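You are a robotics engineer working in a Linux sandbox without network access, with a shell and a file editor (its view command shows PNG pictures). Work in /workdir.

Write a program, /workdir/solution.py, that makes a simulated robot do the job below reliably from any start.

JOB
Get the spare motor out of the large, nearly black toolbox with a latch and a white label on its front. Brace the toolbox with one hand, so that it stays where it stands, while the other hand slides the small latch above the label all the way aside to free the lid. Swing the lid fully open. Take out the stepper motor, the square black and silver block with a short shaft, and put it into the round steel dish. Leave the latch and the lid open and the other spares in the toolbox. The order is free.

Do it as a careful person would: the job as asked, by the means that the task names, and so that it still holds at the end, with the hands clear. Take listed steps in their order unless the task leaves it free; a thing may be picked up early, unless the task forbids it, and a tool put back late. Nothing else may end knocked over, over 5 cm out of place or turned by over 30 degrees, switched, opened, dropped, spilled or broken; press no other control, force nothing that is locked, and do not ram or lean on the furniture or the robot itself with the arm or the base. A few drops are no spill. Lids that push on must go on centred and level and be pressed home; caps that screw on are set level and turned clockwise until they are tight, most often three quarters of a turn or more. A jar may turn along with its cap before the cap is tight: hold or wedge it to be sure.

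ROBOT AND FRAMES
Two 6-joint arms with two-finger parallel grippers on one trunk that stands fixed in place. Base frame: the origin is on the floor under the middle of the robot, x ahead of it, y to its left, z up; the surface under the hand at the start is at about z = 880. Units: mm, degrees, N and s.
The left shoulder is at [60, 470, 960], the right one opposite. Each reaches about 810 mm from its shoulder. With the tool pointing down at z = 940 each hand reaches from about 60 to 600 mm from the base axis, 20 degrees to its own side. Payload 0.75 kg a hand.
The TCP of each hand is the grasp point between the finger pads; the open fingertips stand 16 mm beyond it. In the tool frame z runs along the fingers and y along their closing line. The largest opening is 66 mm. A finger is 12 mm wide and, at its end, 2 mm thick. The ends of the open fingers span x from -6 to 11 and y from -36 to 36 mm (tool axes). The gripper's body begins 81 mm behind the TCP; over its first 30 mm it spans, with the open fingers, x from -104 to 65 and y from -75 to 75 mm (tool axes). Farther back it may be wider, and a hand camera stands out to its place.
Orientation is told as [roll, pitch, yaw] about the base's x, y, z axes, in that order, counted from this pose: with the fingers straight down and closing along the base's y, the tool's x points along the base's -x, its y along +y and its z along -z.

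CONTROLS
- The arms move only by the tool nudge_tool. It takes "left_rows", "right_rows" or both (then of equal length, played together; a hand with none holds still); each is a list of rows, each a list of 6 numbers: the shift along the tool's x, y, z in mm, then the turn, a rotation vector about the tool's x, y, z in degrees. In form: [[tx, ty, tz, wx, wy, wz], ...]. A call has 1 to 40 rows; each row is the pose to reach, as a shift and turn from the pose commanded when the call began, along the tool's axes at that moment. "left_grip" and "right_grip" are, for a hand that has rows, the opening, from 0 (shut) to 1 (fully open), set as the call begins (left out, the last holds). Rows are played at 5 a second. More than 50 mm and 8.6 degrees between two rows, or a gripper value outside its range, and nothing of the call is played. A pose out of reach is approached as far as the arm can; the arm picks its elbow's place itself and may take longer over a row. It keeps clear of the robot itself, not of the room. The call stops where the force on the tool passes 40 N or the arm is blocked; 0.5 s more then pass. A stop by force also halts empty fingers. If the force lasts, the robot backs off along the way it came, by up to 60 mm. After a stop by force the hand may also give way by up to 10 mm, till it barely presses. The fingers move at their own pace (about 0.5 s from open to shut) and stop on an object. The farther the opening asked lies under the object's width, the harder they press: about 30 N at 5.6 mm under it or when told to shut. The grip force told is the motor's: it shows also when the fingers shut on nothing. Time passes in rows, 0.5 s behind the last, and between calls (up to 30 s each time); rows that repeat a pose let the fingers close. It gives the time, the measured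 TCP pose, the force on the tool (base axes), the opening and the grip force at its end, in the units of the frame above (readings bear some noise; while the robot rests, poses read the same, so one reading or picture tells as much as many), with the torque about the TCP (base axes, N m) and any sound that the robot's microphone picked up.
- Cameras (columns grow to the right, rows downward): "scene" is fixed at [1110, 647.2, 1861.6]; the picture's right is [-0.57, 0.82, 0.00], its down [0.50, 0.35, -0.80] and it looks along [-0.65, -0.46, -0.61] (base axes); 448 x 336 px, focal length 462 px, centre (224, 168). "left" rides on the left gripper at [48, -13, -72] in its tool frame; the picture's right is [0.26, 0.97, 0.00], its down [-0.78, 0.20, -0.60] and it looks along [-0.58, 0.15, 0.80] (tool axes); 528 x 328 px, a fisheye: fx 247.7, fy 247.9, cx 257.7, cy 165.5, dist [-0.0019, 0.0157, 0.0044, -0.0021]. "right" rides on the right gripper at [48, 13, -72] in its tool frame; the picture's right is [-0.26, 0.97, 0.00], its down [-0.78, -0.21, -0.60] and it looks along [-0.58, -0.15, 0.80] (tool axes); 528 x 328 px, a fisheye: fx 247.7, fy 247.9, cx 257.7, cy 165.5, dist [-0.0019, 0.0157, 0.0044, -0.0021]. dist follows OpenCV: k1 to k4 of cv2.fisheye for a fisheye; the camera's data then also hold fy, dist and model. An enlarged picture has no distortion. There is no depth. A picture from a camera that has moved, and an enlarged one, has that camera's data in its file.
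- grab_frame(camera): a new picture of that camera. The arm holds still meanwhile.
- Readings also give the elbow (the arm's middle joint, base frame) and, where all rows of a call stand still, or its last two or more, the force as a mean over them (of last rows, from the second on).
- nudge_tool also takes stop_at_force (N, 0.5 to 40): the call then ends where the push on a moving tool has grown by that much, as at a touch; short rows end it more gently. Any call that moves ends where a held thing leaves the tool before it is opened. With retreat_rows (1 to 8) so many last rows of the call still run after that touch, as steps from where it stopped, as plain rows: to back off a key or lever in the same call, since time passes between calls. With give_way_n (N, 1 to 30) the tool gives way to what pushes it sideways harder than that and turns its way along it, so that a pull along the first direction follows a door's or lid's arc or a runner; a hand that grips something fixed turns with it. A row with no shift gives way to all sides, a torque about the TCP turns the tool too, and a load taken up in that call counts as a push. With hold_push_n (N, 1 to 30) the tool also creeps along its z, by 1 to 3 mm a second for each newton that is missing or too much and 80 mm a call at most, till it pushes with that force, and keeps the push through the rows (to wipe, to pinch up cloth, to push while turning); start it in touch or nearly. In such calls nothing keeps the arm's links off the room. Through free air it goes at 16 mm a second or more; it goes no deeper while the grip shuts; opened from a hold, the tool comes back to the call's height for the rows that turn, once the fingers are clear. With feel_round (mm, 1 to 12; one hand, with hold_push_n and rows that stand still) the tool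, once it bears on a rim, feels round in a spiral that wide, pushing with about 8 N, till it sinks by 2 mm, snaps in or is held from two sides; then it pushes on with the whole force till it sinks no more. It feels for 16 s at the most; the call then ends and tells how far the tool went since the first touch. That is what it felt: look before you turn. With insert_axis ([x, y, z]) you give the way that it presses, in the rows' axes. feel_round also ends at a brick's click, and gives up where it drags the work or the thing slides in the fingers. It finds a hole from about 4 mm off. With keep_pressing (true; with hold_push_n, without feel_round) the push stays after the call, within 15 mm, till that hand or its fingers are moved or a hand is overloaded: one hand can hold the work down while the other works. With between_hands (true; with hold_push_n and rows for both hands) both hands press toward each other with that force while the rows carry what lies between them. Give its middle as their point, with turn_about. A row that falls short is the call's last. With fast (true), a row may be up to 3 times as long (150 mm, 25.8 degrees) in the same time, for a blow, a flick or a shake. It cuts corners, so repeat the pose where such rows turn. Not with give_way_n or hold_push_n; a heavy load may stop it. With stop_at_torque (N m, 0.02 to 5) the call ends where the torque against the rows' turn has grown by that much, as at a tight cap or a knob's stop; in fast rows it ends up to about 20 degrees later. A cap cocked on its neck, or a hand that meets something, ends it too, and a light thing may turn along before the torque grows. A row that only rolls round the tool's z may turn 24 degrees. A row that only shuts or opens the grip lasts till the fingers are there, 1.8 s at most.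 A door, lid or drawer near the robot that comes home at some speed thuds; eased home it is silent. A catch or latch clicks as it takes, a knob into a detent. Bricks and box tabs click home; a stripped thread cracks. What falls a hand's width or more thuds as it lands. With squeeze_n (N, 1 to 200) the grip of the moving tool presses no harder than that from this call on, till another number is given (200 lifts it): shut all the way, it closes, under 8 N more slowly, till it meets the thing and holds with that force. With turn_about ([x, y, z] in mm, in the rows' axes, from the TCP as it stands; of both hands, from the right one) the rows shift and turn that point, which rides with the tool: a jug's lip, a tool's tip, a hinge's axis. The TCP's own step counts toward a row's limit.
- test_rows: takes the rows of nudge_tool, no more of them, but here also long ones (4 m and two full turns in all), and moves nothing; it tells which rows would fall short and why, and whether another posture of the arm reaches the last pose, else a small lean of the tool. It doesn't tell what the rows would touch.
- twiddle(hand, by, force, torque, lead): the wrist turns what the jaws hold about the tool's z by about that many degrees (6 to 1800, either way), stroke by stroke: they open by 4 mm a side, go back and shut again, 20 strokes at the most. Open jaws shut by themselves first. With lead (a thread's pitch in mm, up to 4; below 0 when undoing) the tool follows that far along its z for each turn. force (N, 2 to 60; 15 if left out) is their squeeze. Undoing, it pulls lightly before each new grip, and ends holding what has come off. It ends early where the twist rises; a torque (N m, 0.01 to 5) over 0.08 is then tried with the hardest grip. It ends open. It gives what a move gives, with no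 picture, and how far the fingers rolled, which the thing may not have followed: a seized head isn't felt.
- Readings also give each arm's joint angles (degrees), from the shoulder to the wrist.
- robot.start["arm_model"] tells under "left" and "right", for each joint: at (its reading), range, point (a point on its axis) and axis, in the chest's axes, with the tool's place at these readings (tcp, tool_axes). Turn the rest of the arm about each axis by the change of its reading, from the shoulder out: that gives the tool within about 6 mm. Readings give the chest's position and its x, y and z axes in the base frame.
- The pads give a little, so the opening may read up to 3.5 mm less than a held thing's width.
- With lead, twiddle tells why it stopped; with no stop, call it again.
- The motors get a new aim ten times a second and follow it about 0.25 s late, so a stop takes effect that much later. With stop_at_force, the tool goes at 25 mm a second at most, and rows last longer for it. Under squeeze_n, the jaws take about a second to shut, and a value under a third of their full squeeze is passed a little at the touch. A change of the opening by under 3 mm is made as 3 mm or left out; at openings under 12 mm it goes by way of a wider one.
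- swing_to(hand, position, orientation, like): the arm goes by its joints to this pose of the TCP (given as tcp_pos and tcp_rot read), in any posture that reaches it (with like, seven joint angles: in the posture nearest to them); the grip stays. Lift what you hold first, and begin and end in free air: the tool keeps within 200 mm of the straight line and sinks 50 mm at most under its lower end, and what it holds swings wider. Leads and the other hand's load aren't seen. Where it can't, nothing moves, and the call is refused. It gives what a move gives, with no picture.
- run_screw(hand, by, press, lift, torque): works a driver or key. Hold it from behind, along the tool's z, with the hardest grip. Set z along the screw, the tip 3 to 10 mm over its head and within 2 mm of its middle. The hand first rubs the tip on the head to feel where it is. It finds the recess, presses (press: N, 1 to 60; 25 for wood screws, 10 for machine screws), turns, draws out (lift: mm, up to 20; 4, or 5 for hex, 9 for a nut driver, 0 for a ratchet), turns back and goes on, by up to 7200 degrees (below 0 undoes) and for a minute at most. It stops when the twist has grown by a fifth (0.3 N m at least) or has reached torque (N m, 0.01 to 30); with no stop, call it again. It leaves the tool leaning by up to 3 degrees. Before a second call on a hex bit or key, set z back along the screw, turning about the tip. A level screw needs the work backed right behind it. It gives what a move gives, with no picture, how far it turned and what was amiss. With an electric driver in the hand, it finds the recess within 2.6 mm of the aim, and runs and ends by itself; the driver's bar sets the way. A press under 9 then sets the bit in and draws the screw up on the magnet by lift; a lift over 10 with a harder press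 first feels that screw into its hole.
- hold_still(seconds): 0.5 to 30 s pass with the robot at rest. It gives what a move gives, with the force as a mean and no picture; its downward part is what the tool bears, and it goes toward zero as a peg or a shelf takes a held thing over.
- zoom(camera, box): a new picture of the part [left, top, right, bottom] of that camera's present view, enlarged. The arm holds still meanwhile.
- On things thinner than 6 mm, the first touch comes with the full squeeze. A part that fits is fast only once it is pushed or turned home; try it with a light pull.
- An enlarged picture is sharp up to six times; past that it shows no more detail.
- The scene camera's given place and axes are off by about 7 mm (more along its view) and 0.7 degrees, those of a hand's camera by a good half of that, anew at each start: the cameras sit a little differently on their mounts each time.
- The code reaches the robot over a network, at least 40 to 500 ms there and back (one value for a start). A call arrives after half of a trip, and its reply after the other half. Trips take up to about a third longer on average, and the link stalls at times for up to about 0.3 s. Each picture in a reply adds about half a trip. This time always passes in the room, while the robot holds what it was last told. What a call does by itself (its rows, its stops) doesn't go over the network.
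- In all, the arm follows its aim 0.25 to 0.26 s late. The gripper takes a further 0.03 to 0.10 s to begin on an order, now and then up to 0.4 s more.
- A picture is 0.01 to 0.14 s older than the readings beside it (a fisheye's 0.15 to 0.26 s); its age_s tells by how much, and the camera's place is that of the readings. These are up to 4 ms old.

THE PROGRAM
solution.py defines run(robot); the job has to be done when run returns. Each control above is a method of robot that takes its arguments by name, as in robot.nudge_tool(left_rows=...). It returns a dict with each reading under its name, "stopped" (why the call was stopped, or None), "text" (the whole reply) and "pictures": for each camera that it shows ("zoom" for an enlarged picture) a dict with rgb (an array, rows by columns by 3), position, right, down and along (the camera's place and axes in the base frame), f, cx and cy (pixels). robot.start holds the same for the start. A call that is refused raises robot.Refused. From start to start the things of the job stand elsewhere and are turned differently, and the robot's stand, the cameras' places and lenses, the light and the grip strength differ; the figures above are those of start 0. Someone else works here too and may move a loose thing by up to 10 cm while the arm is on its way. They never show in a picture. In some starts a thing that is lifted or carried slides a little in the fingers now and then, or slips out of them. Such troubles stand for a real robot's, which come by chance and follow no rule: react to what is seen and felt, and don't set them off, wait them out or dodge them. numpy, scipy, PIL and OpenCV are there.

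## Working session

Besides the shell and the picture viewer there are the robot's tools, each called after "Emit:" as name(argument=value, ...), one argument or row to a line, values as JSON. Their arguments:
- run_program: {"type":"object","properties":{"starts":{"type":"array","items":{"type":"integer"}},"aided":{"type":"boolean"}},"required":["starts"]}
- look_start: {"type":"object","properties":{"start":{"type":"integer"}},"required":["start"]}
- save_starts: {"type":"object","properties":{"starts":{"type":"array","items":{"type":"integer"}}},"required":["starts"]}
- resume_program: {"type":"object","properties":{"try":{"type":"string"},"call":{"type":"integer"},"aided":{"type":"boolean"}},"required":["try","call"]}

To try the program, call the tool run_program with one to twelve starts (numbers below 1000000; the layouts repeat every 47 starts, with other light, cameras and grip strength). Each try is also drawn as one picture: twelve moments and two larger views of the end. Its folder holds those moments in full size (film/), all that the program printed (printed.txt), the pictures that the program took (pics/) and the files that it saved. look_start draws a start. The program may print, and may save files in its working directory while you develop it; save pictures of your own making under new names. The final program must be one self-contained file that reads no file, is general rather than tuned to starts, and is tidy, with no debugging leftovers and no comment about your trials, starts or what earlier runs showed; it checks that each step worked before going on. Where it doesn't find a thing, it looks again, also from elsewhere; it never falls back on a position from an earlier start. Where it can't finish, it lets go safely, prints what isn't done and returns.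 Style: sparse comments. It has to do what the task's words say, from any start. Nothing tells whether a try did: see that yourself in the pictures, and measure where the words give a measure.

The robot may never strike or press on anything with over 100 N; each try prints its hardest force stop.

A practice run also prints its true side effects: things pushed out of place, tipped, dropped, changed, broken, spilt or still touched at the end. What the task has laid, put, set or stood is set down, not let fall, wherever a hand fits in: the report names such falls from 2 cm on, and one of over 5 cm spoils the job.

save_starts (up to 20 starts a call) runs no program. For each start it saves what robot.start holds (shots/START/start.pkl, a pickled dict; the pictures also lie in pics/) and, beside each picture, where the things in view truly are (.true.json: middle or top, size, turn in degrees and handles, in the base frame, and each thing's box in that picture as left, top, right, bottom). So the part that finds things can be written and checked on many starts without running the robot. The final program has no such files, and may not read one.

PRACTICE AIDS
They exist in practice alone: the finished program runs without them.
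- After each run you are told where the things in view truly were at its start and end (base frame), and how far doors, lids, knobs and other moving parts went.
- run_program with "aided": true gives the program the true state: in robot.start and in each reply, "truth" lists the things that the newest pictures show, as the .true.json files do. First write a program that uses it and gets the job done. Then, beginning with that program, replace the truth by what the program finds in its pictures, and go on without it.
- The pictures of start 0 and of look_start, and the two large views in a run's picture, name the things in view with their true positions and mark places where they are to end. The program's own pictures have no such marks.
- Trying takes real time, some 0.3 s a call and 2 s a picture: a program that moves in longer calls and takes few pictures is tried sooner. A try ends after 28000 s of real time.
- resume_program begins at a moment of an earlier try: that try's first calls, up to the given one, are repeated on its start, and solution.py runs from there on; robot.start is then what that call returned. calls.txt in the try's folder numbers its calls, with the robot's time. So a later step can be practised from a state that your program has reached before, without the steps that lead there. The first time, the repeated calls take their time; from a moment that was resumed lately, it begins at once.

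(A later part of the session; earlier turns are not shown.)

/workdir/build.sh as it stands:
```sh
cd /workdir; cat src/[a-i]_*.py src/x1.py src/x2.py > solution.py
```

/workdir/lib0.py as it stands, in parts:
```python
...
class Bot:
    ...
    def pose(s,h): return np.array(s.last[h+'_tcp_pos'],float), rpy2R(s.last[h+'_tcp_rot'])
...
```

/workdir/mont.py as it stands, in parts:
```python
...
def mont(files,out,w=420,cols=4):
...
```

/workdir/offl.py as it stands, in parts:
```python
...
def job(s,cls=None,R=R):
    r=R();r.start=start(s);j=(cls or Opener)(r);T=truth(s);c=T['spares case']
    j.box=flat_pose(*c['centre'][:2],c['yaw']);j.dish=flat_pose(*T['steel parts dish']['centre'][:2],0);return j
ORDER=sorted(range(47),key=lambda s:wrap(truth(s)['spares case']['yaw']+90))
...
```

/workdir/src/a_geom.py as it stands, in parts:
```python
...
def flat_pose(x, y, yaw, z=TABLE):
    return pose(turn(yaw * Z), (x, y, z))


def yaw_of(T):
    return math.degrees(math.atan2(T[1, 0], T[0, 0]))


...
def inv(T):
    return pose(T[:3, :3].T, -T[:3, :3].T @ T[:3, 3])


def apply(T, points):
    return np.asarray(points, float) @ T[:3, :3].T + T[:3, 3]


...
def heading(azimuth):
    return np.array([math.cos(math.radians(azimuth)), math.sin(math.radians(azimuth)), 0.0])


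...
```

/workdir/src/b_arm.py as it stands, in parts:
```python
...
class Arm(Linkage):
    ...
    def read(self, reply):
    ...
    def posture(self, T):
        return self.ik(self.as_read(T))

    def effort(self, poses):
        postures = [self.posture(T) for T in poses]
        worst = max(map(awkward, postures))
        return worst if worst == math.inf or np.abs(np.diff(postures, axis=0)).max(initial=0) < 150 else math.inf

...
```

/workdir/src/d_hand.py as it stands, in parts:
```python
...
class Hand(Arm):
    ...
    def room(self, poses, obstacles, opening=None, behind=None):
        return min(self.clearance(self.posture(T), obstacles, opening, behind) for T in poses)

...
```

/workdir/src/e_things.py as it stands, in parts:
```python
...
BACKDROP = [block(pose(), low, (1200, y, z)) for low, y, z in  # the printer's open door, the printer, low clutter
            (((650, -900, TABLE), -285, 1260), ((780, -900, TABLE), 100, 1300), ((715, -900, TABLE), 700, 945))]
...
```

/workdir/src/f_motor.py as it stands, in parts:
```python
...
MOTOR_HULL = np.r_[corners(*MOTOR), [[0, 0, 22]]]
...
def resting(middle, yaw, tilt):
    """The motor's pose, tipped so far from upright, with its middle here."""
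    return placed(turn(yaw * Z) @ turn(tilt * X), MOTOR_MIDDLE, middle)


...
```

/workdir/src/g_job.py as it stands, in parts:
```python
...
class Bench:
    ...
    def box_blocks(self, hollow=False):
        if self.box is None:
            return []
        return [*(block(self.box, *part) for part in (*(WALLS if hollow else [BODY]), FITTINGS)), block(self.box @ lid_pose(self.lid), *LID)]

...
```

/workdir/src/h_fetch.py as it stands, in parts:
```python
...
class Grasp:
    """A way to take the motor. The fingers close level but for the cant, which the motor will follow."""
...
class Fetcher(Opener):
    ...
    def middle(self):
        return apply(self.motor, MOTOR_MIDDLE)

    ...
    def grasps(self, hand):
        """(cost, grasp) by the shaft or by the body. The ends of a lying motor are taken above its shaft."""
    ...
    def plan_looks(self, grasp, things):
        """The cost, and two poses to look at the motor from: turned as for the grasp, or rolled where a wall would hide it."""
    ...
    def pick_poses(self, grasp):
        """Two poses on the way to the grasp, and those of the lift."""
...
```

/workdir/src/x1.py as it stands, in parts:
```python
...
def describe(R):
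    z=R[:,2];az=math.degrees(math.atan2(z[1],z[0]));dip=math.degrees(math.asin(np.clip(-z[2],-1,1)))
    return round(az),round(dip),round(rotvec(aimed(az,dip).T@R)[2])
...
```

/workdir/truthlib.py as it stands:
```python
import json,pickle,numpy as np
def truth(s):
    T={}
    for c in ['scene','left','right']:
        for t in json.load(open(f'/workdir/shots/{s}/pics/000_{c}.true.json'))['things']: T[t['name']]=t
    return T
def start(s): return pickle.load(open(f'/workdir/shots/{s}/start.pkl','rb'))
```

```bash
cd /workdir && cat mont.py; ls runs/062_start643/pics | grep png | sed -n 1,200p | tr '\n' ' '; sed -n 95,150p runs/062_start643/calls.txt | cut -c1-150; cat src/f_motor.py
```

```text
import sys,glob,os
from PIL import Image, ImageDraw
def mont(files,out,w=420,cols=4):
    ims=[]
    for f in files:
        im=Image.open(f).convert('RGB'); s=w/max(im.size); im=im.resize((int(im.size[0]*s),int(im.size[1]*s)))
        im=im.point(lambda v:int(255*(v/255)**0.7))
        ImageDraw.Draw(im).text((3,3),os.path.basename(f),fill=(255,0,0)); ims.append(im)
    h=max(i.size[1] for i in ims); rows=-(-len(ims)//cols)
    M=Image.new('RGB',(w*cols,h*rows))
    for k,i in enumerate(ims): M.paste(i,(k%cols*w,k//cols*h))
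    M.save(out)
if __name__=='__main__':
    d=sys.argv[1]; mont([glob.glob(f'{d}/pics/{int(n):03d}_*.png')[0] for n in sys.argv[2:]],'m.png')
000_left.png 000_right.png 000_scene.png 001_zoom.png 003_zoom.png 004_zoom.png 008_zoom.png 009_zoom.png 010_zoom.png 011_zoom.png 013_zoom.png 014_zoom.png 019_zoom.png 020_zoom.png 022_zoom.png 040_zoom.png 079_zoom.png 088_zoom.png 091_zoom.png 093_zoom.png 109_zoom.png 110_zoom.png 111_zoom.png 112_zoom.png 113_zoom.png 115_zoom.png 119_zoom.png 121_zoom.png 124_zoom.png 125_zoom.png 128_zoom.png 134_zoom.png 150_zoom.png 151_zoom.png 152_zoom.png 153_zoom.png 154_zoom.png 155_zoom.png 159_zoom.png 160_zoom.png 165_zoom.png 166_zoom.png 167_zoom.png 168_zoom.png 169_zoom.png 170_zoom.png 174_zoom.png 175_zoom.png 180_zoom.png 181_zoom.png 182_zoom.png 183_zoom.png 184_zoom.png 185_zoom.png 188_zoom.png 189_zoom.png 194_zoom.png 195_zoom.png 196_zoom.png 197_zoom.png 198_zoom.png 200_zoom.png 203_zoom.png 205_zoom.png 210_zoom.png 211_zoom.png 212_zoom.png 213_zoom.png 214_zoom.png 215_zoom.png 218_zoom.png 220_zoom.png 225_zoom.png 226_zoom.png 227_zoom.png 228_zoom.png 229_zoom.png 230_zoom.png 234_zoom.png 236_zoom.png 240_zoom.png 241_zoom.png 242_zoom.png 243_zoom.png 244_zoom.png 246_zoom.png 249_zoom.png 251_zoom.png 256_zoom.png 257_zoom.png 258_zoom.png 259_zoom.png 260_zoom.png 261_zoom.png 264_zoom.png 267_zoom.png 271_zoom.png 272_zoom.png 273_zoom.png 274_zoom.png 275_zoom.png 276_zoom.png 280_zoom.png 281_zoom.png 285_zoom.png 286_zoom.png 287_zoom.png 288_zoom.png 289_zoom.png 290_zoom.png 294_zoom.png 295_zoom.png 299_zoom.png 300_zoom.png 301_zoom.png 302_zoom.png 303_zoom.png 304_zoom.png 308_zoom.png 309_zoom.png 311_zoom.png 312_zoom.png 314_zoom.png 316_zoom.png 320_zoom.png 323_zoom.png 326_zoom.png 328_zoom.png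 332_zoom.png 333_zoom.png 334_zoom.png 335_zoom.png 336_zoom.png 337_zoom.png 341_zoom.png 342_zoom.png 346_zoom.png 347_zoom.png 348_zoom.png 349_zoom.png 350_zoom.png 351_zoom.png 354_zoom.png 357_zoom.png 359_zoom.png 360_zoom.png 362_zoom.png 364_zoom.png 366_zoom.png 369_zoom.png 372_zoom.png 374_zoom.png 95 150.2 s nudge_tool
96 150.4 s zoom
97 151.8 s nudge_tool
98 152.1 s zoom
99 174.9 s nudge_tool
100 175.2 s zoom
101 175.6 s zoom
102 178.1 s nudge_tool
103 179.2 s nudge_tool
104 179.4 s zoom
105 181.2 s nudge_tool
106 183.2 s nudge_tool
107 184.1 s nudge_tool
108 185.1 s nudge_tool
109 185.3 s zoom
110 187.3 s nudge_tool
111 188.3 s nudge_tool
112 189.3 s nudge_tool
113 190.9 s nudge_tool
114 192.9 s nudge_tool
115 194.3 s nudge_tool
116 197.3 s nudge_tool
117 198.7 s nudge_tool
118 200.3 s nudge_tool
119 201.4 s nudge_tool
120 208.7 s nudge_tool
121 212.1 s nudge_tool
122 215.1 s nudge_tool
123 215.3 s zoom
124 215.7 s zoom
125 216.7 s zoom
126 218.2 s zoom
127 219.0 s zoom
128 219.7 s zoom
129 223.2 s nudge_tool
130 227.0 s nudge_tool
131 227.3 s zoom
132 227.8 s zoom
133 233.2 s nudge_tool
134 236.6 s nudge_tool
135 239.5 s nudge_tool
136 239.8 s zoom
137 240.2 s zoom
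138 241.3 s zoom
139 242.7 s zoom
140 243.6 s zoom
141 244.2 s zoom
142 247.7 s nudge_tool
143 251.6 s nudge_tool
144 251.8 s zoom
145 252.3 s zoom
146 257.5 s nudge_tool
147 260.9 s nudge_tool
148 263.6 s nudge_tool
149 263.9 s zoom
150 264.3 s zoom


# ---------------------------------------------------------------- the motor (origin in its face, z along its shaft)

MOTOR = ((-17.5, -17.5, -36), (17.5, 17.5, 0))
MOTOR_BLACK = ((-17, -17, -35.8), (17, 17, -7))
MOTOR_HULL = np.r_[corners(*MOTOR), [[0, 0, 22]]]
MOTOR_MIDDLE = np.array([0, 0, -18.0])


def face_edges(count):
    return np.concatenate([moved(pose(turn(a * Z)), edge((17.7, -15, 0), (17.7, 15, 0), -X, count)) for a in (0, 90, 180, 270)])


def side_edges(long, short):
    """What shines on a lying motor: the upper side of its cap, and its shaft."""
    cap = outline(np.array([[-16.5, 17.5, 0], [16.5, 17.5, 0], [16.5, 17.5, -7], [-16.5, 17.5, -7]]), (long, short) * 2)
    return np.concatenate([cap, *(edge((2.5 * k, 0, 6), (2.5 * k, 0, 22), -k * X, long) for k in (-1, 1))])


def search_silver(view, places, edges, period):
    """The likeliest poses at these places of a silver shape, given by five edge samples for each of its sides."""
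    shine, yaws, scores = np.log(view.silver + 12), np.arange(0, period, 9), []
    for yaw in yaws:
        inside, outside = (view.at(shine, places[:, None] + (edges[:, 0] + d * edges[:, 2]) @ turn(yaw * Z).T, np.nan) for d in (3, -3))
        sides = np.nan_to_num(np.clip(inside - outside, -0.3, 0.6), nan=0.15).reshape(len(places), -1, 5).mean(2)
        scores.append(sides.mean(1) + sides.min(1))
    return list(peaks(np.array(scores), places, yaws, period, 10))


def fit_face(view, face):
    edges, scale = face_edges(16), view.scale(face[:3, 3])
    x, shown, good = fit_edges(view, lambda x: moved(nudged(face, x), edges), np.zeros(6), [12, 12, 12, 1.0, 1.0, 8],
                               scale * np.array([4, 2.5, 1.2, 0.8]), 0.15, max(1.5, 0.5 * scale), "silver")
    face = nudged(face, x)
    tones = view.at(view.light, apply(face, np.r_[0.55 * edges[:, 0], 0.8 * edges[:, 0]]), -1)
    return share(shown, good) * ramp(np.percentile(tones[tones >= min(tones.max(), 0)], 80), 25, 55), face


def tilt_of(motor):
    return math.degrees(math.acos(np.clip(motor[2, 2], -1, 1)))


def lying(motor):
    return tilt_of(motor) > 15


def leaning(motor):
    return lying(motor) and abs(tilt_of(motor) - 90) > 6


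def resting(middle, yaw, tilt):
    """The motor's pose, tipped so far from upright, with its middle here."""
    return placed(turn(yaw * Z) @ turn(tilt * X), MOTOR_MIDDLE, middle)


def black_outlines(view, motor):
    """Two outlines of a lying motor's black part: all of it, and its upper side alone, as the others may mirror the table."""
    eye, edges = apply(inv(motor), view.camera[:3, 3]), cuboid_edges(*MOTOR_BLACK, 3)
    capped, upper = edges[:, 0, 2] == MOTOR_BLACK[1][2], edges[:, 0, 1] == MOTOR_BLACK[1][1]
    beside = edges[:, 0] + 1.5 * edges[:, 2]
    shown, outer = ~blocked(eye, beside, [block(np.eye(4), *MOTOR)], 1), ~blocked(eye, beside, [block(np.eye(4), *MOTOR_BLACK)])
    edges[capped, 2] = Z
    return edges[shown & (capped | outer)], edges[upper] * [[1, 1, 1], [1, 1, 1], [1, 0, 1]]


def fit_side(view, motor, edges):
    """Fit an outline of a lying motor; the fit counts for less without the silver cap at its end."""
    middle, scale, slack = pose(p=MOTOR_MIDDLE), view.scale(motor[:3, 3]), 12 if leaning(motor) else 0.5
    start, edges = motor @ middle, moved(inv(middle), edges)
    x, shown, good = fit_edges(view, lambda x: moved(nudged(start, x), edges), np.zeros(6), [15, 15, 4, slack, slack, 8],
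                               scale * np.array([9, 5, 2.5, 1.5]), 0.18, max(1.5, 1.2 * scale))
    motor = nudged(start, x) @ inv(middle)
    cap, black, behind = (np.log(np.median(view.at(view.silver, apply(motor, grid(range(-12, 13, 3), [17], [z])), 0)) + 12)
                          for z in (-3.5, -20, -39.5))
    return share(shown, good) * (0.6 + 0.4 * ramp(cap - behind, 0, 0.15)) * ramp(cap - black, 0.1, 0.4), motor


def dark_patches(view, middles):
    """The places where a small dark block best stands out from a bright ground."""
    dark = ramp(-view.against_wood[0], 0.45, 0.9)
    inside, around = (view.at(dark, middles[:, None] + circle(r, 17, 16)[:, 0], unseen).mean(1) for r, unseen in ((12, 0), (32, 0.3)))
    return [spot[:3, 3] for spot in peaks((inside - around)[None], middles, np.zeros(1), 360, 4)]


def middle_height(tilt):
    return 18 * (abs(math.cos(math.radians(tilt))) + math.sin(math.radians(tilt)))


def find_standing(view, floors, expected):
    """The motor upright at one of these places. Gives the share of its face's outline that fits, and its pose."""
    return max((fit_face(view, face) for face in search_silver(view, floors + 36 * Z, face_edges(5), 90) + expected), key=lambda fit: fit[0])


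def fit_cap(view, motor):
    """Fit the cap and the shaft of a lying motor."""
    edges, scale = side_edges(12, 3), view.scale(motor[:3, 3])
    edges = edges[~blocked(apply(inv(motor), view.camera[:3, 3]), edges[:, 0] + Y, [block(np.eye(4), *MOTOR)], 1)]
    x, shown, good = fit_edges(view, lambda x: moved(nudged(motor, x), edges), np.zeros(6), [12, 12, 4, 2, 2, 8],
                               scale * np.array([3, 2, 1.2, 0.8]), 0.15, max(1.5, 0.8 * scale), "silver")
    motor = nudged(motor, x)
    cap, black = (np.log(np.median(view.at(view.silver, apply(motor, grid(range(-12, 13, 3), [17], [z])), 0)) + 12) for z in (-3.5, -20))
    return share(shown, good) * ramp(cap - black, 0.1, 0.4), motor


def find_lying_in_box(view, floors, expected):
    """On the toolbox's dark floor, only the silver parts of a lying motor show."""
    lain = resting(np.zeros(3), 0, 90)
    motors = [middle @ lain for middle in search_silver(view, floors + 18 * Z, moved(lain, side_edges(5, 5)), 360)]
    return max((fit_cap(view, motor) for motor in motors + expected), key=lambda fit: fit[0])


def find_lying(view, floors, yaws, tilt):
    motors = [resting(middle, yaw, tilt) for middle in dark_patches(view, floors + middle_height(tilt) * Z) for yaw in yaws]
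    return max((fit_side(view, motor, edges) for motor in motors for edges in black_outlines(view, motor)), key=lambda fit: fit[0])


def find_in_box(view, floors):
    """A lying motor's upper side is square too, so a fair fit of cap and shaft goes before one of the face."""
    upright, on_side = find_standing(view, floors, []), find_lying_in_box(view, floors, [])
    return on_side if on_side[0] > max(0.6, upright[0] - 0.15) else upright


def find_in_open(view, floors):
    """The motor on the table or in the dish: upright, on a side, or leaning against the dish's wall."""
    quality, motor = find_standing(view, floors, [])
    bright = np.median(view.at(view.against_wood[0], apply(motor, 0.7 * face_edges(5)[:, 0]), 0)) > -0.5
    fits, unboxed, dished = [(quality * bright, motor)], floors[:, 2] != TABLE + FLOOR, floors[:, 2] == TABLE + DISH_FLOOR
    for where, tilt, doubt in ((unboxed, 90, 0.08), (dished, 65, 0.14), (dished, 35, 0.16)):
        if where.any():
            quality, motor = find_lying(view, floors[where], range(0, 360, 15), tilt)
            fits.append((quality - doubt, motor))
    return max(fits, key=lambda fit: fit[0])


def find_again(view, floors, motor, boxed):
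    """The motor in the stance that it is known to have."""
    if not lying(motor):
        return find_standing(view, floors, [motor])
    if boxed:
        return find_lying_in_box(view, floors, [motor])
    return find_lying(view, floors, yaw_of(motor) + np.array([-8, 0, 8]), tilt_of(motor))
```

```bash
cd /workdir && python3 mont.py runs/062_start643 121 124 125 128 134 160 175 189 205 220 236 251
```

```text
(no output)
```

View /workdir/m.png

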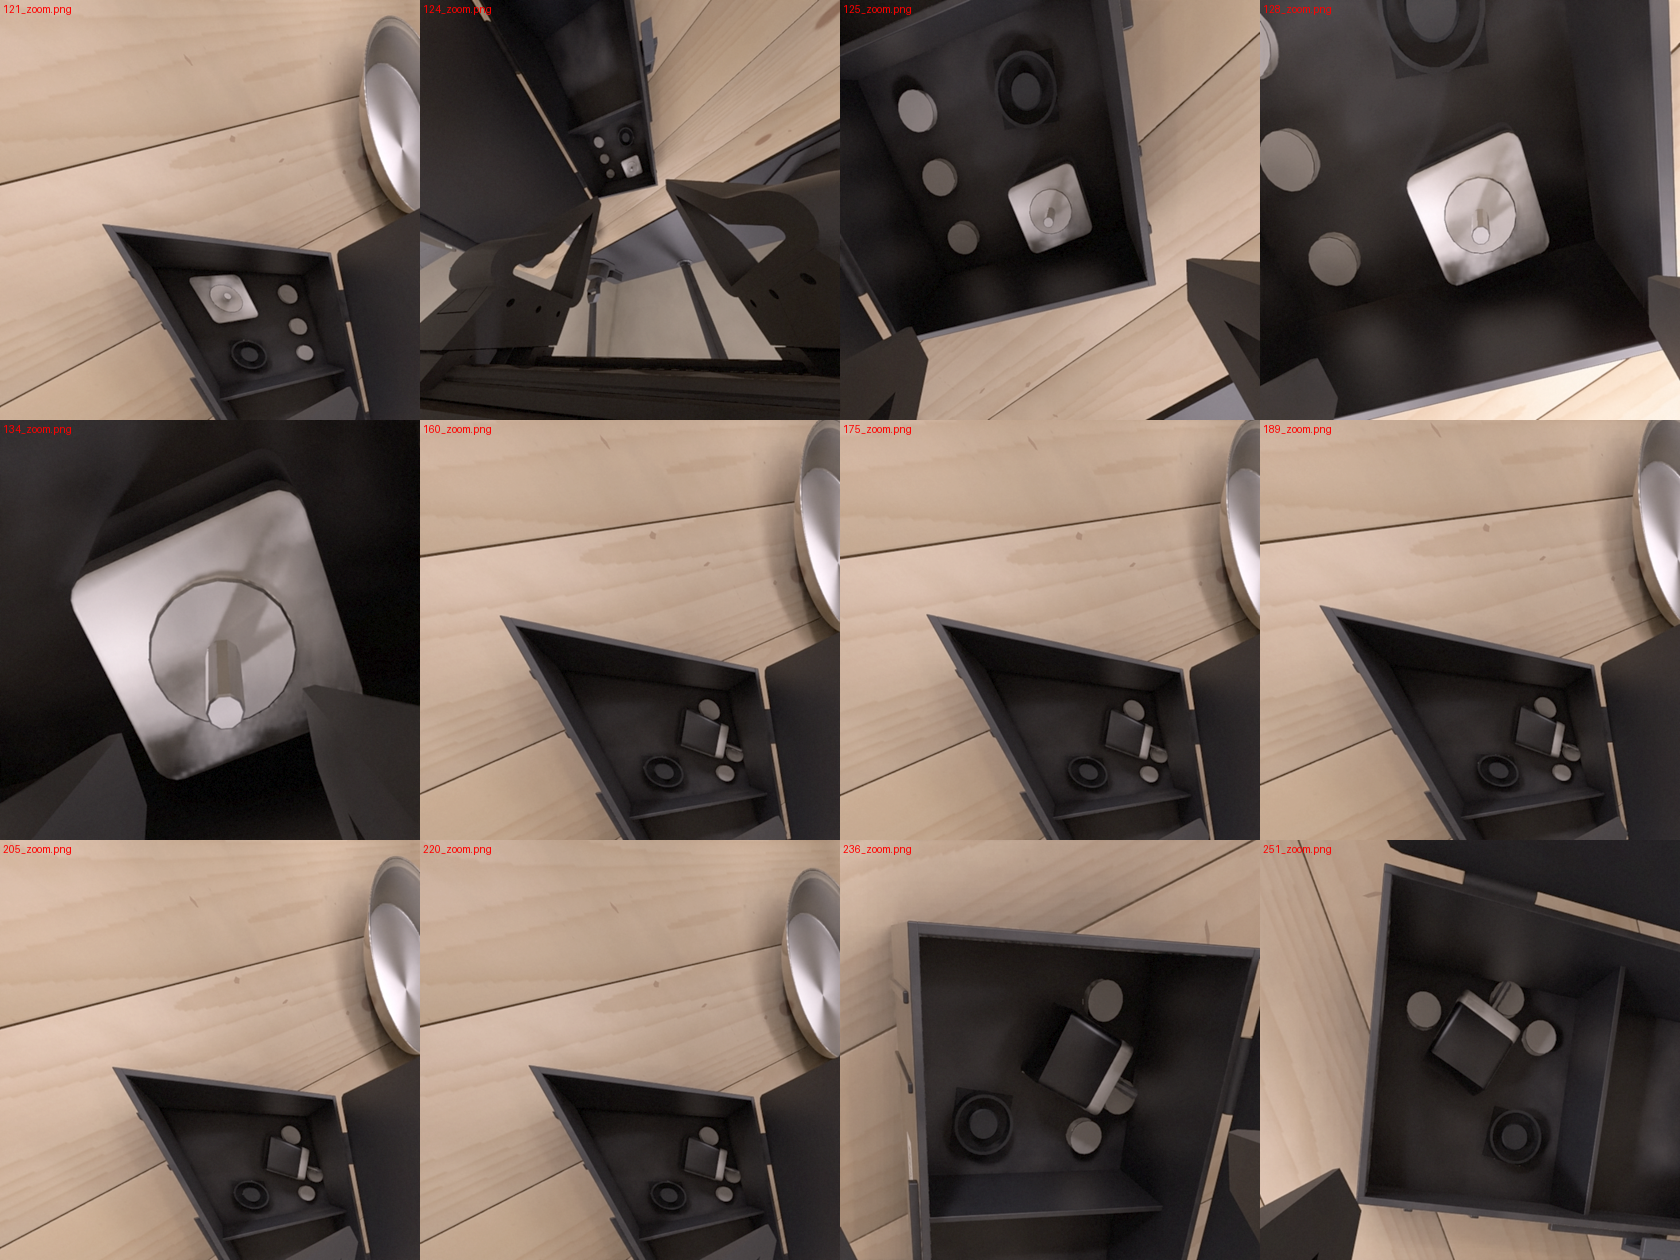

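```bash
cd /workdir && head -c 1500 offp.py; echo ------; head -c 1800 offq.py; echo -----; head -c 1500 offs.py; echo; ls shots | head -5; cat src/a_geom.py | sed -n 1,200p
```

```text
exec(open('offl.py').read().split("if __name__")[0])
import pickle,os
P={}
for s in ORDER:
    j=job(s)
    try: h,Rl,st,sp=j.plan_latch();P[s]=(h.name,Rl,st,sp)
    except Failed: pass
pickle.dump(P,open('plans.pkl','wb'))
------
exec(open('offl.py').read().split("if __name__")[0])
import pickle
P=pickle.load(open('plans.pkl','rb'))
for s,(n,R,st,sp) in P.items():
    j=job(s);h=getattr(j,n);tip=latch_tip(R)[1];al=j.box[:3,0]
    q0=h.posture(j.on_latch(R,-4));d=[np.linalg.norm(h.drag(h.posture(j.on_latch(R,x)),al)+14*al) for x in(-4,26)]
    o='%2d y%4d %s %s r%2.0f,%2.0f e%3.0f de%4.1f br%3.0f'%(s,yaw_of(j.box),n[0],describe(R)[:2],*d,q0[2],h.posture(j.on_latch(R,26))[2]-q0[2],h.partner.posture(j.brace_poses(st,sp)[2])[2])
    for free in([1,0,0,1,1,0],[1,1,0,1,1,0]):
        q=q0.copy();free=np.array(free)
        for x in np.linspace(-4,26,16):
            miss=apply(j.box,LATCH_LINE+x*X)-apply(h.fk(q),tip)
            q=q+free*np.degrees(np.linalg.lstsq(h.levers(q,tip).T*free,miss/1000)[0])
        o+=' | %s'%(np.subtract(describe(j.box[:3,:3].T@h.fk(q)[:3,:3]),describe(R)),)
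    print(o)
-----
exec(open('offl.py').read().split("if __name__")[0])
for s in ORDER[int(sys.argv[1])::2]:
    j=job(s)
    try: h,Rl,st,sp=j.plan_latch()
    except Failed: print(s,'NO');continue
    op,tip=latch_tip(Rl);span=max(h.span(j.on_latch(Rl,x)) for x in(-17,26));al=j.box[:3,0]
    P=[h.swivelled(j.on_latch(Rl,x,o),tip,span) for x,o in((-25,6),(-2,0),(26,0))]
    shank=lambda T:np.min(-63-apply(inv(j.box)@T,hand_points(round(op)))[:,1]+99*(apply(inv(j.box)@T,hand_points(round(op)))[:,2]>105))
    print('%2d'%s,h.name[0],describe(Rl)[:2],'drag%.0f'%np.linalg.norm(h.drag(h.posture(j.on_latch(Rl,24)),al)),*[str(describe(j.box[:3,:3].T@T[:3,:3])).replace(' ','') for T in P],'e%.1f/%.1f'%(h.effort(j.latch_poses(Rl)[2:]),h.effort(P)),'room',*['%.0f'%shank(T) for T in P+[j.on_latch(Rl,0)]],flush=True)

0
1
10
11
12
"""Open the toolbox and put its stepper motor into the steel dish. Units: mm, degrees, N."""
import contextlib
import functools
import heapq
import itertools
import math

import cv2
import numpy as np
from scipy.optimize import least_squares
from scipy.spatial.transform import Rotation

TABLE = 880.0
X, Y, Z = np.eye(3)


class Failed(Exception):
    pass


class Stopped(Failed):
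    pass


class Lost(Failed):
    pass


class NoWay(Failed):
    pass


# ---------------------------------------------------------------- geometry

def unit(v):
    v = np.asarray(v, float)
    return v / np.linalg.norm(v, axis=-1, keepdims=True)


def turn(rotvec):
    return cv2.Rodrigues(np.radians(np.asarray(rotvec, float)))[0]


def rotvec(R):
    return Rotation.from_matrix(R).as_rotvec(degrees=True)


def pose(R=np.eye(3), p=(0, 0, 0)):
    T = np.eye(4)
    T[:3, :3], T[:3, 3] = R, p
    return T


def flat_pose(x, y, yaw, z=TABLE):
    return pose(turn(yaw * Z), (x, y, z))


def yaw_of(T):
    return math.degrees(math.atan2(T[1, 0], T[0, 0]))


def wrap(angle, period=360):
    return (angle + period / 2) % period - period / 2


def inv(T):
    return pose(T[:3, :3].T, -T[:3, :3].T @ T[:3, 3])


def apply(T, points):
    return np.asarray(points, float) @ T[:3, :3].T + T[:3, 3]


def shifted(T, shift):
    return pose(T[:3, :3], T[:3, 3] + shift)


def blend(A, B, t):
    R = turn(t * rotvec(B[:3, :3] @ A[:3, :3].T)) @ A[:3, :3]
    return pose(R, (1 - t) * A[:3, 3] + t * B[:3, 3])


def gap(A, B):
    return np.linalg.norm(A[:3, 3] - B[:3, 3]), np.linalg.norm(rotvec(A[:3, :3].T @ B[:3, :3]))


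def heading(azimuth):
    return np.array([math.cos(math.radians(azimuth)), math.sin(math.radians(azimuth)), 0.0])


def aimed(azimuth, dip, roll=0.0):
    """Tool axes for fingers that point along an azimuth, dipped below level; at roll 0 they close level."""
    return turn(azimuth * Z) @ turn((90 + dip) * Y) @ turn(roll * Z)


def placed(R, tool_point, at):
    return pose(R, np.asarray(at, float) - R @ tool_point)


def grid(*axes):
    return np.array(list(itertools.product(*axes)), float)


def corners(low, high):
    return grid(*zip(low, high))


def block(T, low, high):
    """An obstacle: a cuboid in the frame T."""
    low, high = np.asarray(low, float), np.asarray(high, float)
    return inv(T @ pose(p=(low + high) / 2)), (high - low) / 2


def grown(blocks, by):
    return [(frame, half + by) for frame, half in blocks]


def distances(points, blocks):
    points, least = np.ascontiguousarray(np.transpose(points)), np.full(len(points), np.inf)
    for frame, half in blocks:
        d = np.abs(frame[:3, :3] @ points + frame[:3, 3:]) - half[:, None]
        least = np.minimum(least, np.sqrt(np.square(np.maximum(d, 0)).sum(0)) + np.minimum(d.max(0), 0))
    return least


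def cheapest_way(start, end, toll, cell=30.0):
    """Points from start to end, found on a grid; toll(point) is the cost of a millimetre there, 1 or more."""
    toll_at = functools.lru_cache(None)(lambda node: toll(start + cell * np.array(node)))
    steps = [step for step in itertools.product((-1, 0, 1), repeat=3) if any(step)]
    queue, reached = [(0.0, 0.0, ((0, 0, 0),))], set()
    while queue and len(reached) < 900:
        _, spent, way = heapq.heappop(queue)
        if way[-1] in reached:
            continue
        reached.add(way[-1])
        if np.linalg.norm(start + cell * np.array(way[-1]) - end) < cell:
            return np.r_[start + cell * np.array(way[:-1]), [end]]
        for step in steps:
            node = tuple(a + b for a, b in zip(way[-1], step))
            cost = math.inf if node in reached else spent + cell * math.hypot(*step) * toll_at(node)
            if cost < math.inf:
                heapq.heappush(queue, (cost + 2 * math.dist(start + cell * np.array(node), end), cost, (*way, node)))
    return None


def along_way(points, count):
    """So many points along a line, closer together at its ends."""
    covered = np.r_[0, np.cumsum(np.linalg.norm(np.diff(points, axis=0), axis=1))]
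    t = np.arange(1, count + 1) / count
    return np.column_stack([np.interp(covered[-1] * t * t * (3 - 2 * t), covered, axis) for axis in points.T])


def blocked(eye, points, blocks, beyond=np.inf):
    """Whether the rays from the eye through these points meet a block; beyond=1 ends them at the points."""
    hit = np.zeros(len(points), bool)
    for frame, half in blocks:
        start = apply(frame, eye)
        way = apply(frame, points) - start + 1e-9
        ends = np.stack([(-half - start) / way, (half - start) / way])
        hit |= np.maximum(ends.min(0).max(1), 0) < np.minimum(ends.max(0).min(1), beyond)
    return hit
```

```bash
cd /workdir && sh build.sh && cat offl.py; echo ----; cat offm2.py | head -40; echo ----; cat offg.py | head -30; grep -l "Setback.*\(left the tool\|not in the fingers\)" runs/*/printed.txt runs/*/out.txt 2>/dev/null | sed 's/runs.//; s/.printed.txt//; s/.out.txt//' | sort -u | tr '\n' ' '
```

```text
import sys,time
exec(open('/workdir/solution.py').read())
from truthlib import *
class R: pass
DEBUG=False
def job(s,cls=None,R=R):
    r=R();r.start=start(s);j=(cls or Opener)(r);T=truth(s);c=T['spares case']
    j.box=flat_pose(*c['centre'][:2],c['yaw']);j.dish=flat_pose(*T['steel parts dish']['centre'][:2],0);return j
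ORDER=sorted(range(47),key=lambda s:wrap(truth(s)['spares case']['yaw']+90))
if __name__=='__main__':
  for s in map(int,sys.argv[1:]) if sys.argv[1:] else ORDER:
    j=job(s);t=time.time();o='%2d '%s
    try:
        h,Rl,Rb,sp=j.plan_latch();b=h.partner;o+='%s%s e%.0f|%s%s e%.0f %.0fs'%(h.name[0],describe(Rl)[:2],h.effort(j.latch_poses(Rl)),tuple(int(round(v)) for v in Rb),sp[:2].astype(int),b.effort(j.brace_poses(Rb,sp)),time.time()-t)
    except Failed as e: o+=str(e)
    print(o.replace(', ',' '),end=' ;; ',flush=True)
----
exec(open('offl.py').read().split("if __name__")[0])
np.set_printoptions(suppress=True)
def best(j,op,z,cants,q2=26):
    things=j.box_blocks(True)+j.around();out=[]
    for h in j.hands:
        b=(-99,)
        st=h.bearing(j.middle())
        for dip,roll,aside,cant in itertools.product((90,85,80,75,70,65,60,55,50,45),(0,180),range(-90,91,10),cants):
            R=aimed(st+aside,dip,roll)@turn(cant*X);T=placed(R,PINCH,apply(j.motor,(0,0,z)));q=h.posture(T)
            if awkward(q)==math.inf or q[2]<q2: continue
            r=h.clearance(q,things,op)
            if r-0.02*abs(cant)>b[0]: b=(r-0.02*abs(cant),dip,aside,roll,cant)
        out.append(b)
    k=int(out[1][0]>out[0][0]);return 'rl'[k]+'%.0f'%out[k][0]+str(out[k][1:]).replace(' ','')
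for s in (21,20,27,42,17,34,10,5,8,14,46,44,18,33,37,26,3,38):
    j=job(s,Fetcher);j.lid=96;j.motor=j.box@flat_pose(-84,-21,6,39)
    print(s,best(j,24,12,[0],30),best(j,16,15,[0],30),best(j,16,15,[-12,-6,0,6,12],30))
----
exec(open('offl.py').read().split("if __name__")[0])
rng=np.random.default_rng(int(sys.argv[1]));n=int(sys.argv[2]);R_=[]
spots=[(x,y) for x in (-68,-60,-52) for y in (-12,-2,8)]
for it in range(n):
    s=int(rng.integers(47));j=job(s,Fetcher);j.lid=96;yaw=rng.uniform(0,360);row=[]
    for x,y in spots:
        j.motor=j.box@resting(np.array([x,y,21.]),yaw,90);things=j.box_blocks(True)+BACKDROP
        best=max([hand.room([g.pose],things,g.opening) for hand in j.hands for c,g in j.grasps(hand) if g.opening<50 and g.dip>62 and hand.effort([g.pose])<20]+[-9])
        row.append(best)
    R_.append(row);print(s,round(yaw),np.round(row).astype(int),flush=True)
print(spots);print((np.array(R_)>1).mean(0),np.mean(R_,0).round(1))
024_start110 024_start111 029_start120 034_start119 037_start118 037_start125 037_start131 038_start131 040_start139 040_start142 040_start143 040_start144 040_start146 041_start189 041_start190 041_start213 042_start259 043_start291 043_start311 043_start312 043_start316 044_start421 045_start479 046_start483 046_start484 047_start495 047_start499 047_start501 047_start505 051_start612 051_start622 059_start625 059_start633 059_start634 062_start637 062_start639 062_start643 
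```

```bash
cd /workdir && cat > t91.py <<'EOF'
exec(open('offl.py').read().split("if __name__")[0])
np.set_printoptions(suppress=True,precision=1)
j=job(32,Fetcher);j.lid=96;j.box=flat_pose(493,-149,-26)
j.motor=j.box@resting(np.array([-63,24,21.]),155,90)
print(apply(inv(j.box),apply(j.motor,[[0,0,22],[0,0,-36]])))
things=j.box_blocks(True)+BACKDROP;names=['endL','endR','front','back','div','fit','lid']
out=[]
for hand in j.hands:
    for c,g in j.grasps(hand):
        e=hand.effort([g.pose])
        if e<math.inf:
            out.append((hand.room([g.pose],things,g.opening),c,e,g))
for r,c,e,g in sorted(out,key=lambda o:-o[0])[:14]:
    h=g.hand;P=j.pick_poses(g)
    print(h.name,round(r,1),round(c,1),round(e,1),g.opening,describe(j.box[:3,:3].T@g.pose[:3,:3]),g.dip,g.roll,{n:round(h.room([g.pose],[b],g.opening)) for n,b in zip(names,things) if h.room([g.pose],[b],g.opening)<9},'eff',round(h.effort(P),1),[round(h.room([p],things,g.opening)) if h.posture(p) is not None else None for p in P],round(j.plan_looks(g,things)[0],1))
EOF
python3 t91.py
```

```text
[[-46.1  60.3  21. ]
 [-70.6   7.7  21. ]]
right -0.8 3.8 1.1 45.0 (48, 69, 164) 70 180 {'endL': -1, 'lid': 9} eff 1.8 [13, 0, 0, 5, 30, 39] 0.9
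right -0.9 2.7 0.0 58.0 (42, 58, 160) 60 180 {'endL': -1, 'front': -1, 'fit': 0} eff 0.1 [14, -1, -1, -1, 17, 35] 0.1
right -1.0 3.7 1.6 45.0 (43, 74, 159) 75 180 {'endL': -1, 'back': 8, 'lid': 1} eff 1.9 [15, -1, -1, 6, 30, 38] 1.1
right -1.0 0.8 1.0 58.0 (48, 69, 164) 70 180 {'endL': -1, 'back': 9, 'lid': 8} eff 1.7 [12, -1, -1, -1, 20, 35] 0.9
right -1.1 2.4 0.0 58.0 (38, 62, 156) 65 180 {'endL': -1, 'front': 6, 'fit': 7} eff 0.2 [13, -1, -1, -1, 17, 35] 0.5
right -1.2 4.1 0.5 45.0 (51, 64, 167) 65 180 {'endL': -1, 'front': 9, 'fit': 7} eff 1.2 [12, -1, -1, 3, 29, 41] 0.7
right -1.2 5.7 0.0 45.0 (42, 58, 160) 60 180 {'endL': -1, 'front': 5, 'fit': 6} eff 0.1 [13, -1, -1, -1, 27, 39] 0.1
right -1.2 4.3 0.1 45.0 (53, 59, 170) 60 180 {'endL': -1, 'front': 1, 'fit': 0} eff 0.7 [14, -1, -1, 0, 29, 41] 0.3
right -1.3 0.7 1.5 58.0 (43, 74, 159) 75 180 {'endL': -1, 'back': 3, 'lid': 0} eff 1.9 [13, -1, -1, -1, 20, 33] 1.1
right -1.3 5.2 0.1 45.0 (33, 67, 150) 70 180 {'endL': -1, 'back': 7, 'lid': 4} eff 0.6 [13, -1, -1, 1, 26, 33] 0.6
right -1.3 2.2 0.1 58.0 (33, 67, 150) 70 180 {'endL': -1, 'back': 7, 'lid': 3} eff 0.5 [12, -1, -1, -1, 17, 29] 0.6
right -1.3 3.0 0.0 58.0 (45, 53, -17) 55 0 {'endL': -1, 'front': -1, 'fit': 0, 'lid': 1} eff 0.0 [18, -2, -1, -1, 17, 34] 1.4
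right -1.4 6.0 0.0 45.0 (45, 53, -17) 55 0 {'endL': -1, 'front': -1, 'fit': 4, 'lid': 2} eff 0.0 [16, -1, -1, 1, 28, 39] 1.4
right -1.4 4.6 0.1 45.0 (55, 55, -8) 55 0 {'endL': -1, 'front': -1, 'fit': -1, 'lid': 9} eff 0.0 [17, -1, -1, 3, 30, 40] 0.0
```

```bash
cd /workdir && cat > t92.py <<'EOF'
exec(open('offl.py').read().split("if __name__")[0])
np.set_printoptions(suppress=True,precision=1)
rng=np.random.default_rng(int(sys.argv[1]));n=int(sys.argv[2])
def variants(j,hand,twists,cants,slides,grips):
    for (cost,margin,height),a,cant,tw,sl,dip,roll in itertools.product(grips,range(0,360,90),cants,twists,slides,range(90,44,-5),(0,180)):
        op=margin+35/math.cos(math.radians(tw))+12*math.tan(math.radians(abs(tw)))+0.15*max(abs(cant)-12,0)
        az=yaw_of(j.motor)+a
        yield cost+(cant/9)**2+(tw/9)**2+(sl/6)**2+((90-dip)/32)**2+1.5*(a%180==0),(op,j.middle()+(height if a%180 else 12)*Z+sl*heading(az),az+tw,dip,roll,cant)
G=((0,23,3),(3,10,11))
V={'old':((0,),(0,-6,6,-12,12),(0,),G),'cant':((0,),(0,-9,9,-18,18),(0,),G),'tw':((0,-10,10,-20,20),(0,-6,6,-12,12),(0,),G[1:]),'both':((0,-10,10,-20,20),(0,-9,9,-18,18),(0,),G[1:]),'slide':((0,-10,10,-20,20),(0,-9,9,-18,18),(-8,8),G[1:])}
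res=[]
for it in range(n):
    s=int(rng.integers(47));j=job(s,Fetcher);j.lid=96
    while True:
        yaw=rng.uniform(0,360);x,y=rng.uniform(-95,-25),rng.uniform(-42,46);m=resting(np.array([x,y,21.]),yaw,90);P=apply(m,MOTOR_HULL)
        if P[:,0].min()>-112 and P[:,0].max()<-7 and P[:,1].min()>-60 and P[:,1].max()<64: break
    j.motor=j.box@m;things=j.box_blocks(True)+BACKDROP;row=[]
    for name,v in V.items():
        found=math.inf
        if name in('tw','cant') and row[0]<math.inf or name in('both','slide') and min(row)<math.inf: row.append(min(row) if name in('both','slide') else row[0]);continue
        for c,hand,a in sorted([(c,h,a) for h in j.hands for c,a in variants(j,h,*v)],key=lambda o:o[0]):
            g=Grasp(hand,j.motor,*a)
            if hand.effort([g.pose])==math.inf or hand.room([g.pose],things,g.opening)<1: continue
            P=j.pick_poses(g)
            if hand.effort(P)<math.inf and hand.room(P,things,g.opening)>=1: found=c;break
        row.append(found)
    res.append(row);print(s,round(x),round(y),round(yaw),np.array(row),flush=True)
print(list(V),np.isfinite(res).mean(0)*100)
EOF
(timeout 550 python3 t92.py 1 22 > o1.txt &  timeout 550 python3 t92.py 2 22 > o2.txt; wait); cat o1.txt o2.txt
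```

```text
22 -85 41 342 [inf inf inf inf inf]
24 -65 31 112 [4.9 4.9 4.9 4.9 4.9]
12 -63 -30 109 [6.4 6.4 6.4 6.4 6.4]
19 -81 -19 145 [inf inf inf inf inf]
0 -44 6 346 [3.7 3.7 3.7 3.7 3.7]
35 -84 43 100 [inf inf inf inf inf]
19 -51 26 42 [4.9 4.9 4.9 4.9 4.9]
24 -63 -37 190 [4.9 4.9 4.9 4.9 4.9]
21 -53 -19 307 [inf inf inf inf inf]
30 -59 3 302 [4.5 4.5 4.5 4.5 4.5]
46 -34 0 310 [inf inf inf inf inf]
35 -37 -17 259 [ inf  inf  inf  inf 11.5]
22 -61 37 54 [inf inf inf inf inf]
10 -49 -20 319 [inf inf inf inf inf]
31 -47 -26 114 [ inf  inf  inf 10.4 10.4]
36 -88 14 152 [inf inf inf inf 6.7]
36 -49 -4 261 [3.1 3.1 3.1 3.1 3.1]
17 -51 29 312 [inf inf inf inf inf]
12 -77 -36 88 [inf 8.7 inf 8.7 8.7]
16 -69 -5 46 [3.5 3.5 3.5 3.5 3.5]
22 -69 -3 262 [3.2 3.2 3.2 3.2 3.2]
31 -73 -14 102 [6.3 6.3 6.3 6.3 6.3]
['old', 'cant', 'tw', 'both', 'slide'] [45.5 50.  45.5 54.5 63.6]
39 -44 -25 216 [inf inf inf inf inf]
12 -76 16 20 [ inf  inf 11.2 11.2 11.2]
14 -65 17 54 [3.6 3.6 3.6 3.6 3.6]
26 -68 -26 246 [inf inf inf inf inf]
15 -50 -6 306 [4.5 4.5 4.5 4.5 4.5]
16 -33 12 158 [inf inf 7.5 7.5 7.5]
3 -47 -12 179 [inf inf inf inf 5.9]
38 -80 -33 188 [inf inf inf inf inf]
23 -63 37 253 [inf inf inf 7.1 7.1]
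1 -41 -6 213 [inf inf inf inf 5.8]
17 -82 11 62 [inf inf inf inf inf]
9 -63 1 36 [inf inf inf inf inf]
29 -52 3 207 [4.9 4.9 4.9 4.9 4.9]
29 -79 19 347 [inf inf inf inf inf]
46 -74 40 15 [inf inf inf inf inf]
26 -80 -3 53 [inf inf inf inf inf]
36 -41 -36 203 [inf inf inf inf inf]
14 -63 17 67 [6.3 6.3 6.3 6.3 6.3]
46 -52 -8 92 [inf inf inf inf inf]
42 -40 -6 197 [inf inf inf inf inf]
38 -56 21 318 [inf inf inf inf inf]
45 -57 -17 69 [4.5 4.5 4.5 4.5 4.5]
['old', 'cant', 'tw', 'both', 'slide'] [22.7 22.7 31.8 36.4 45.5]
```

```bash
cd /workdir && cat > t93.py <<'EOF'
exec(open('offl.py').read().split("if __name__")[0])
for s in ORDER:
    T=truth(s);c=T['spares case'];d=T['steel parts dish']
    print(s,np.round(c['centre'][:2]).astype(int).tolist(),round(c['yaw']),np.round(d['centre'][:2]).astype(int).tolist(),end=' | ')
EOF
python3 t93.py; echo; ls runs | grep -E "start(43|90|137|184|231|278|325|372|419|466|513|560|607)$"; ls shots/43/pics
```

```text
21 [419, -8] 172 [303, 271] | 39 [423, 47] 180 [332, 311] | 41 [384, 62] -172 [306, 320] | 20 [371, -45] -167 [327, 172] | 27 [424, 26] -156 [378, 300] | 42 [419, -28] -154 [490, 182] | 40 [380, -22] -146 [323, 197] | 17 [459, -31] -145 [389, 240] | 24 [409, -138] -136 [404, 358] | 19 [339, -119] -134 [450, 137] | 7 [363, -60] -131 [319, 266] | 34 [510, -55] -121 [453, 342] | 15 [384, -85] -114 [373, 180] | 22 [446, -66] -105 [379, 187] | 10 [499, -124] -103 [473, 413] | 5 [541, -82] -99 [418, 209] | 30 [369, -143] -95 [434, 95] | 8 [461, -37] -92 [517, 283] | 9 [499, -89] -91 [466, 303] | 23 [442, -97] -91 [416, 231] | 12 [351, -22] -87 [356, 328] | 36 [388, -154] -81 [357, 197] | 0 [454, -78] -74 [320, 214] | 4 [374, -75] -72 [329, 223] | 28 [409, -149] -71 [305, 270] | 16 [368, -172] -70 [441, 141] | 35 [412, -11] -69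 [356, 235] | 14 [491, -96] -68 [449, 249] | 11 [417, -170] -65 [441, 266] | 13 [445, -142] -65 [336, 173] | 46 [582, -105] -64 [403, 129] | 44 [549, -113] -62 [474, 215] | 18 [569, -105] -58 [482, 250] | 29 [433, -102] -58 [372, 242] | 33 [512, -172] -53 [305, 126] | 37 [445, -52] -53 [427, 349] | 6 [505, -157] -44 [359, 109] | 26 [553, -124] -43 [354, 262] | 3 [579, -120] -42 [426, 245] | 31 [509, -139] -34 [343, 151] | 32 [492, -154] -28 [361, 178] | 1 [512, -112] 0 [473, 213] | 45 [406, -31] 5 [317, 326] | 25 [441, -85] 10 [340, 123] | 2 [439, -57] 19 [288, 200] | 43 [569, -219] 24 [412, 52] | 38 [561, 20] 30 [298, 104] | 
015_start43
044_start419
000_left.json
000_left.png
000_left.true.json
000_right.json
000_right.png
000_right.true.json
000_scene.json
000_scene.png
000_scene.true.json
```

```bash
cd /workdir && cut -c1-170 runs/044_start419/out.txt | grep -v "settle\|touch\|sight\|dish\|label" | head -70; python3 offl.py 43 38 1
```

```text
== survey
calib right [-0.  -0.4 -1.4] [1. 1.]
calib left [ 2.5 -0.2 -3.2] [1.   0.97]
plan to get a view 3.2
  outline 0.78
  anchor left [11.8  6.   1.6] [ 0.1  1.8 -2.7] 13 3
  front 0.56
plan to the latch with the toolbox braced inf
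Setback: found no way to the latch with the toolbox braced
== survey
plan to get a view 3.1
  outline 0.78
  anchor left [15.3  7.1  1.4] [-0.1  1.8 -3.2] 17 4
  front -0.56
plan to the latch with the toolbox braced inf
Setback: found no way to the latch with the toolbox braced
== survey
plan to get a view 3.5
  outline 0.88
  anchor left [-3.3  3.7  5.4] [ 0.7  0.9 -0.8] 7 1
  front 0.56
plan to the latch with the toolbox braced inf
Setback: found no way to the latch with the toolbox braced
== survey
plan to get a view 3.7
  outline 0.58
  outline 0.83
  anchor right [-17.7  -0.2   0.9] [-0.1 -2.8 -4.1] 18 5
  front 0.53
plan to the latch with the toolbox braced inf
Setback: found no way to the latch with the toolbox braced
== survey
plan to get a view 4.0
  outline 0.92
  anchor left [-5.3 -5.7  7.4] [0.8 0.1 0.2] 11 1
  front 0.58
plan to the latch with the toolbox braced inf
Setback: found no way to the latch with the toolbox braced
== survey
plan to get a view 4.6
  outline 0.68
  anchor right [-10.8  -3.9   9.1] [-0.9 -0.9 -3.8] 15 4
  front 0.55
plan to the latch with the toolbox braced inf
Setback: found no way to the latch with the toolbox braced
== survey
plan to get a view 3.8
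  outline 0.59
  outline 0.84
  anchor right [-17.4   3.6   0.2] [ 0.  -3.1 -4.1] 18 5
  front 0.54
plan to the latch with the toolbox braced inf
Setback: found no way to the latch with the toolbox braced
43 found no way to the latch with the toolbox braced ;; 38 r(43 25) e1|(-69 36 90)[ 50 -22] e1 7s ;;  1 r(71 31) e0|(-58 32 90)[-72 -30] e1 4s ;; 
```

View /workdir/runs/044_start419/film.png

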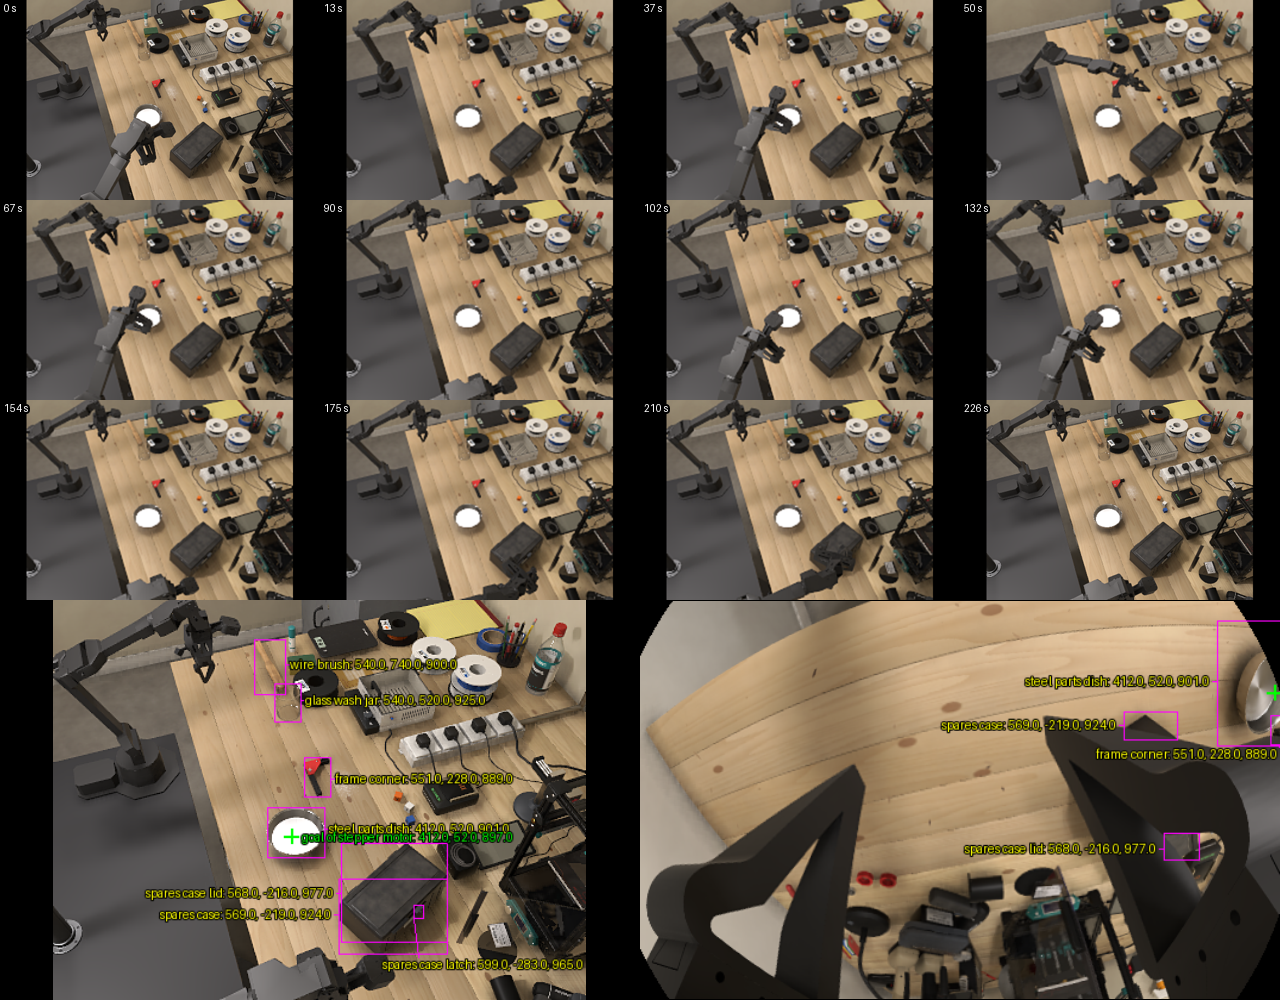

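```bash
cd /workdir && python3 - <<'EOF'
from mont import mont
d='runs/062_start643/pics/'
mont([d+'022_zoom.png',d+'079_zoom.png',d+'088_zoom.png',d+'093_zoom.png'],'m.png',w=700,cols=2)
EOF
```

```text
(no output)
```

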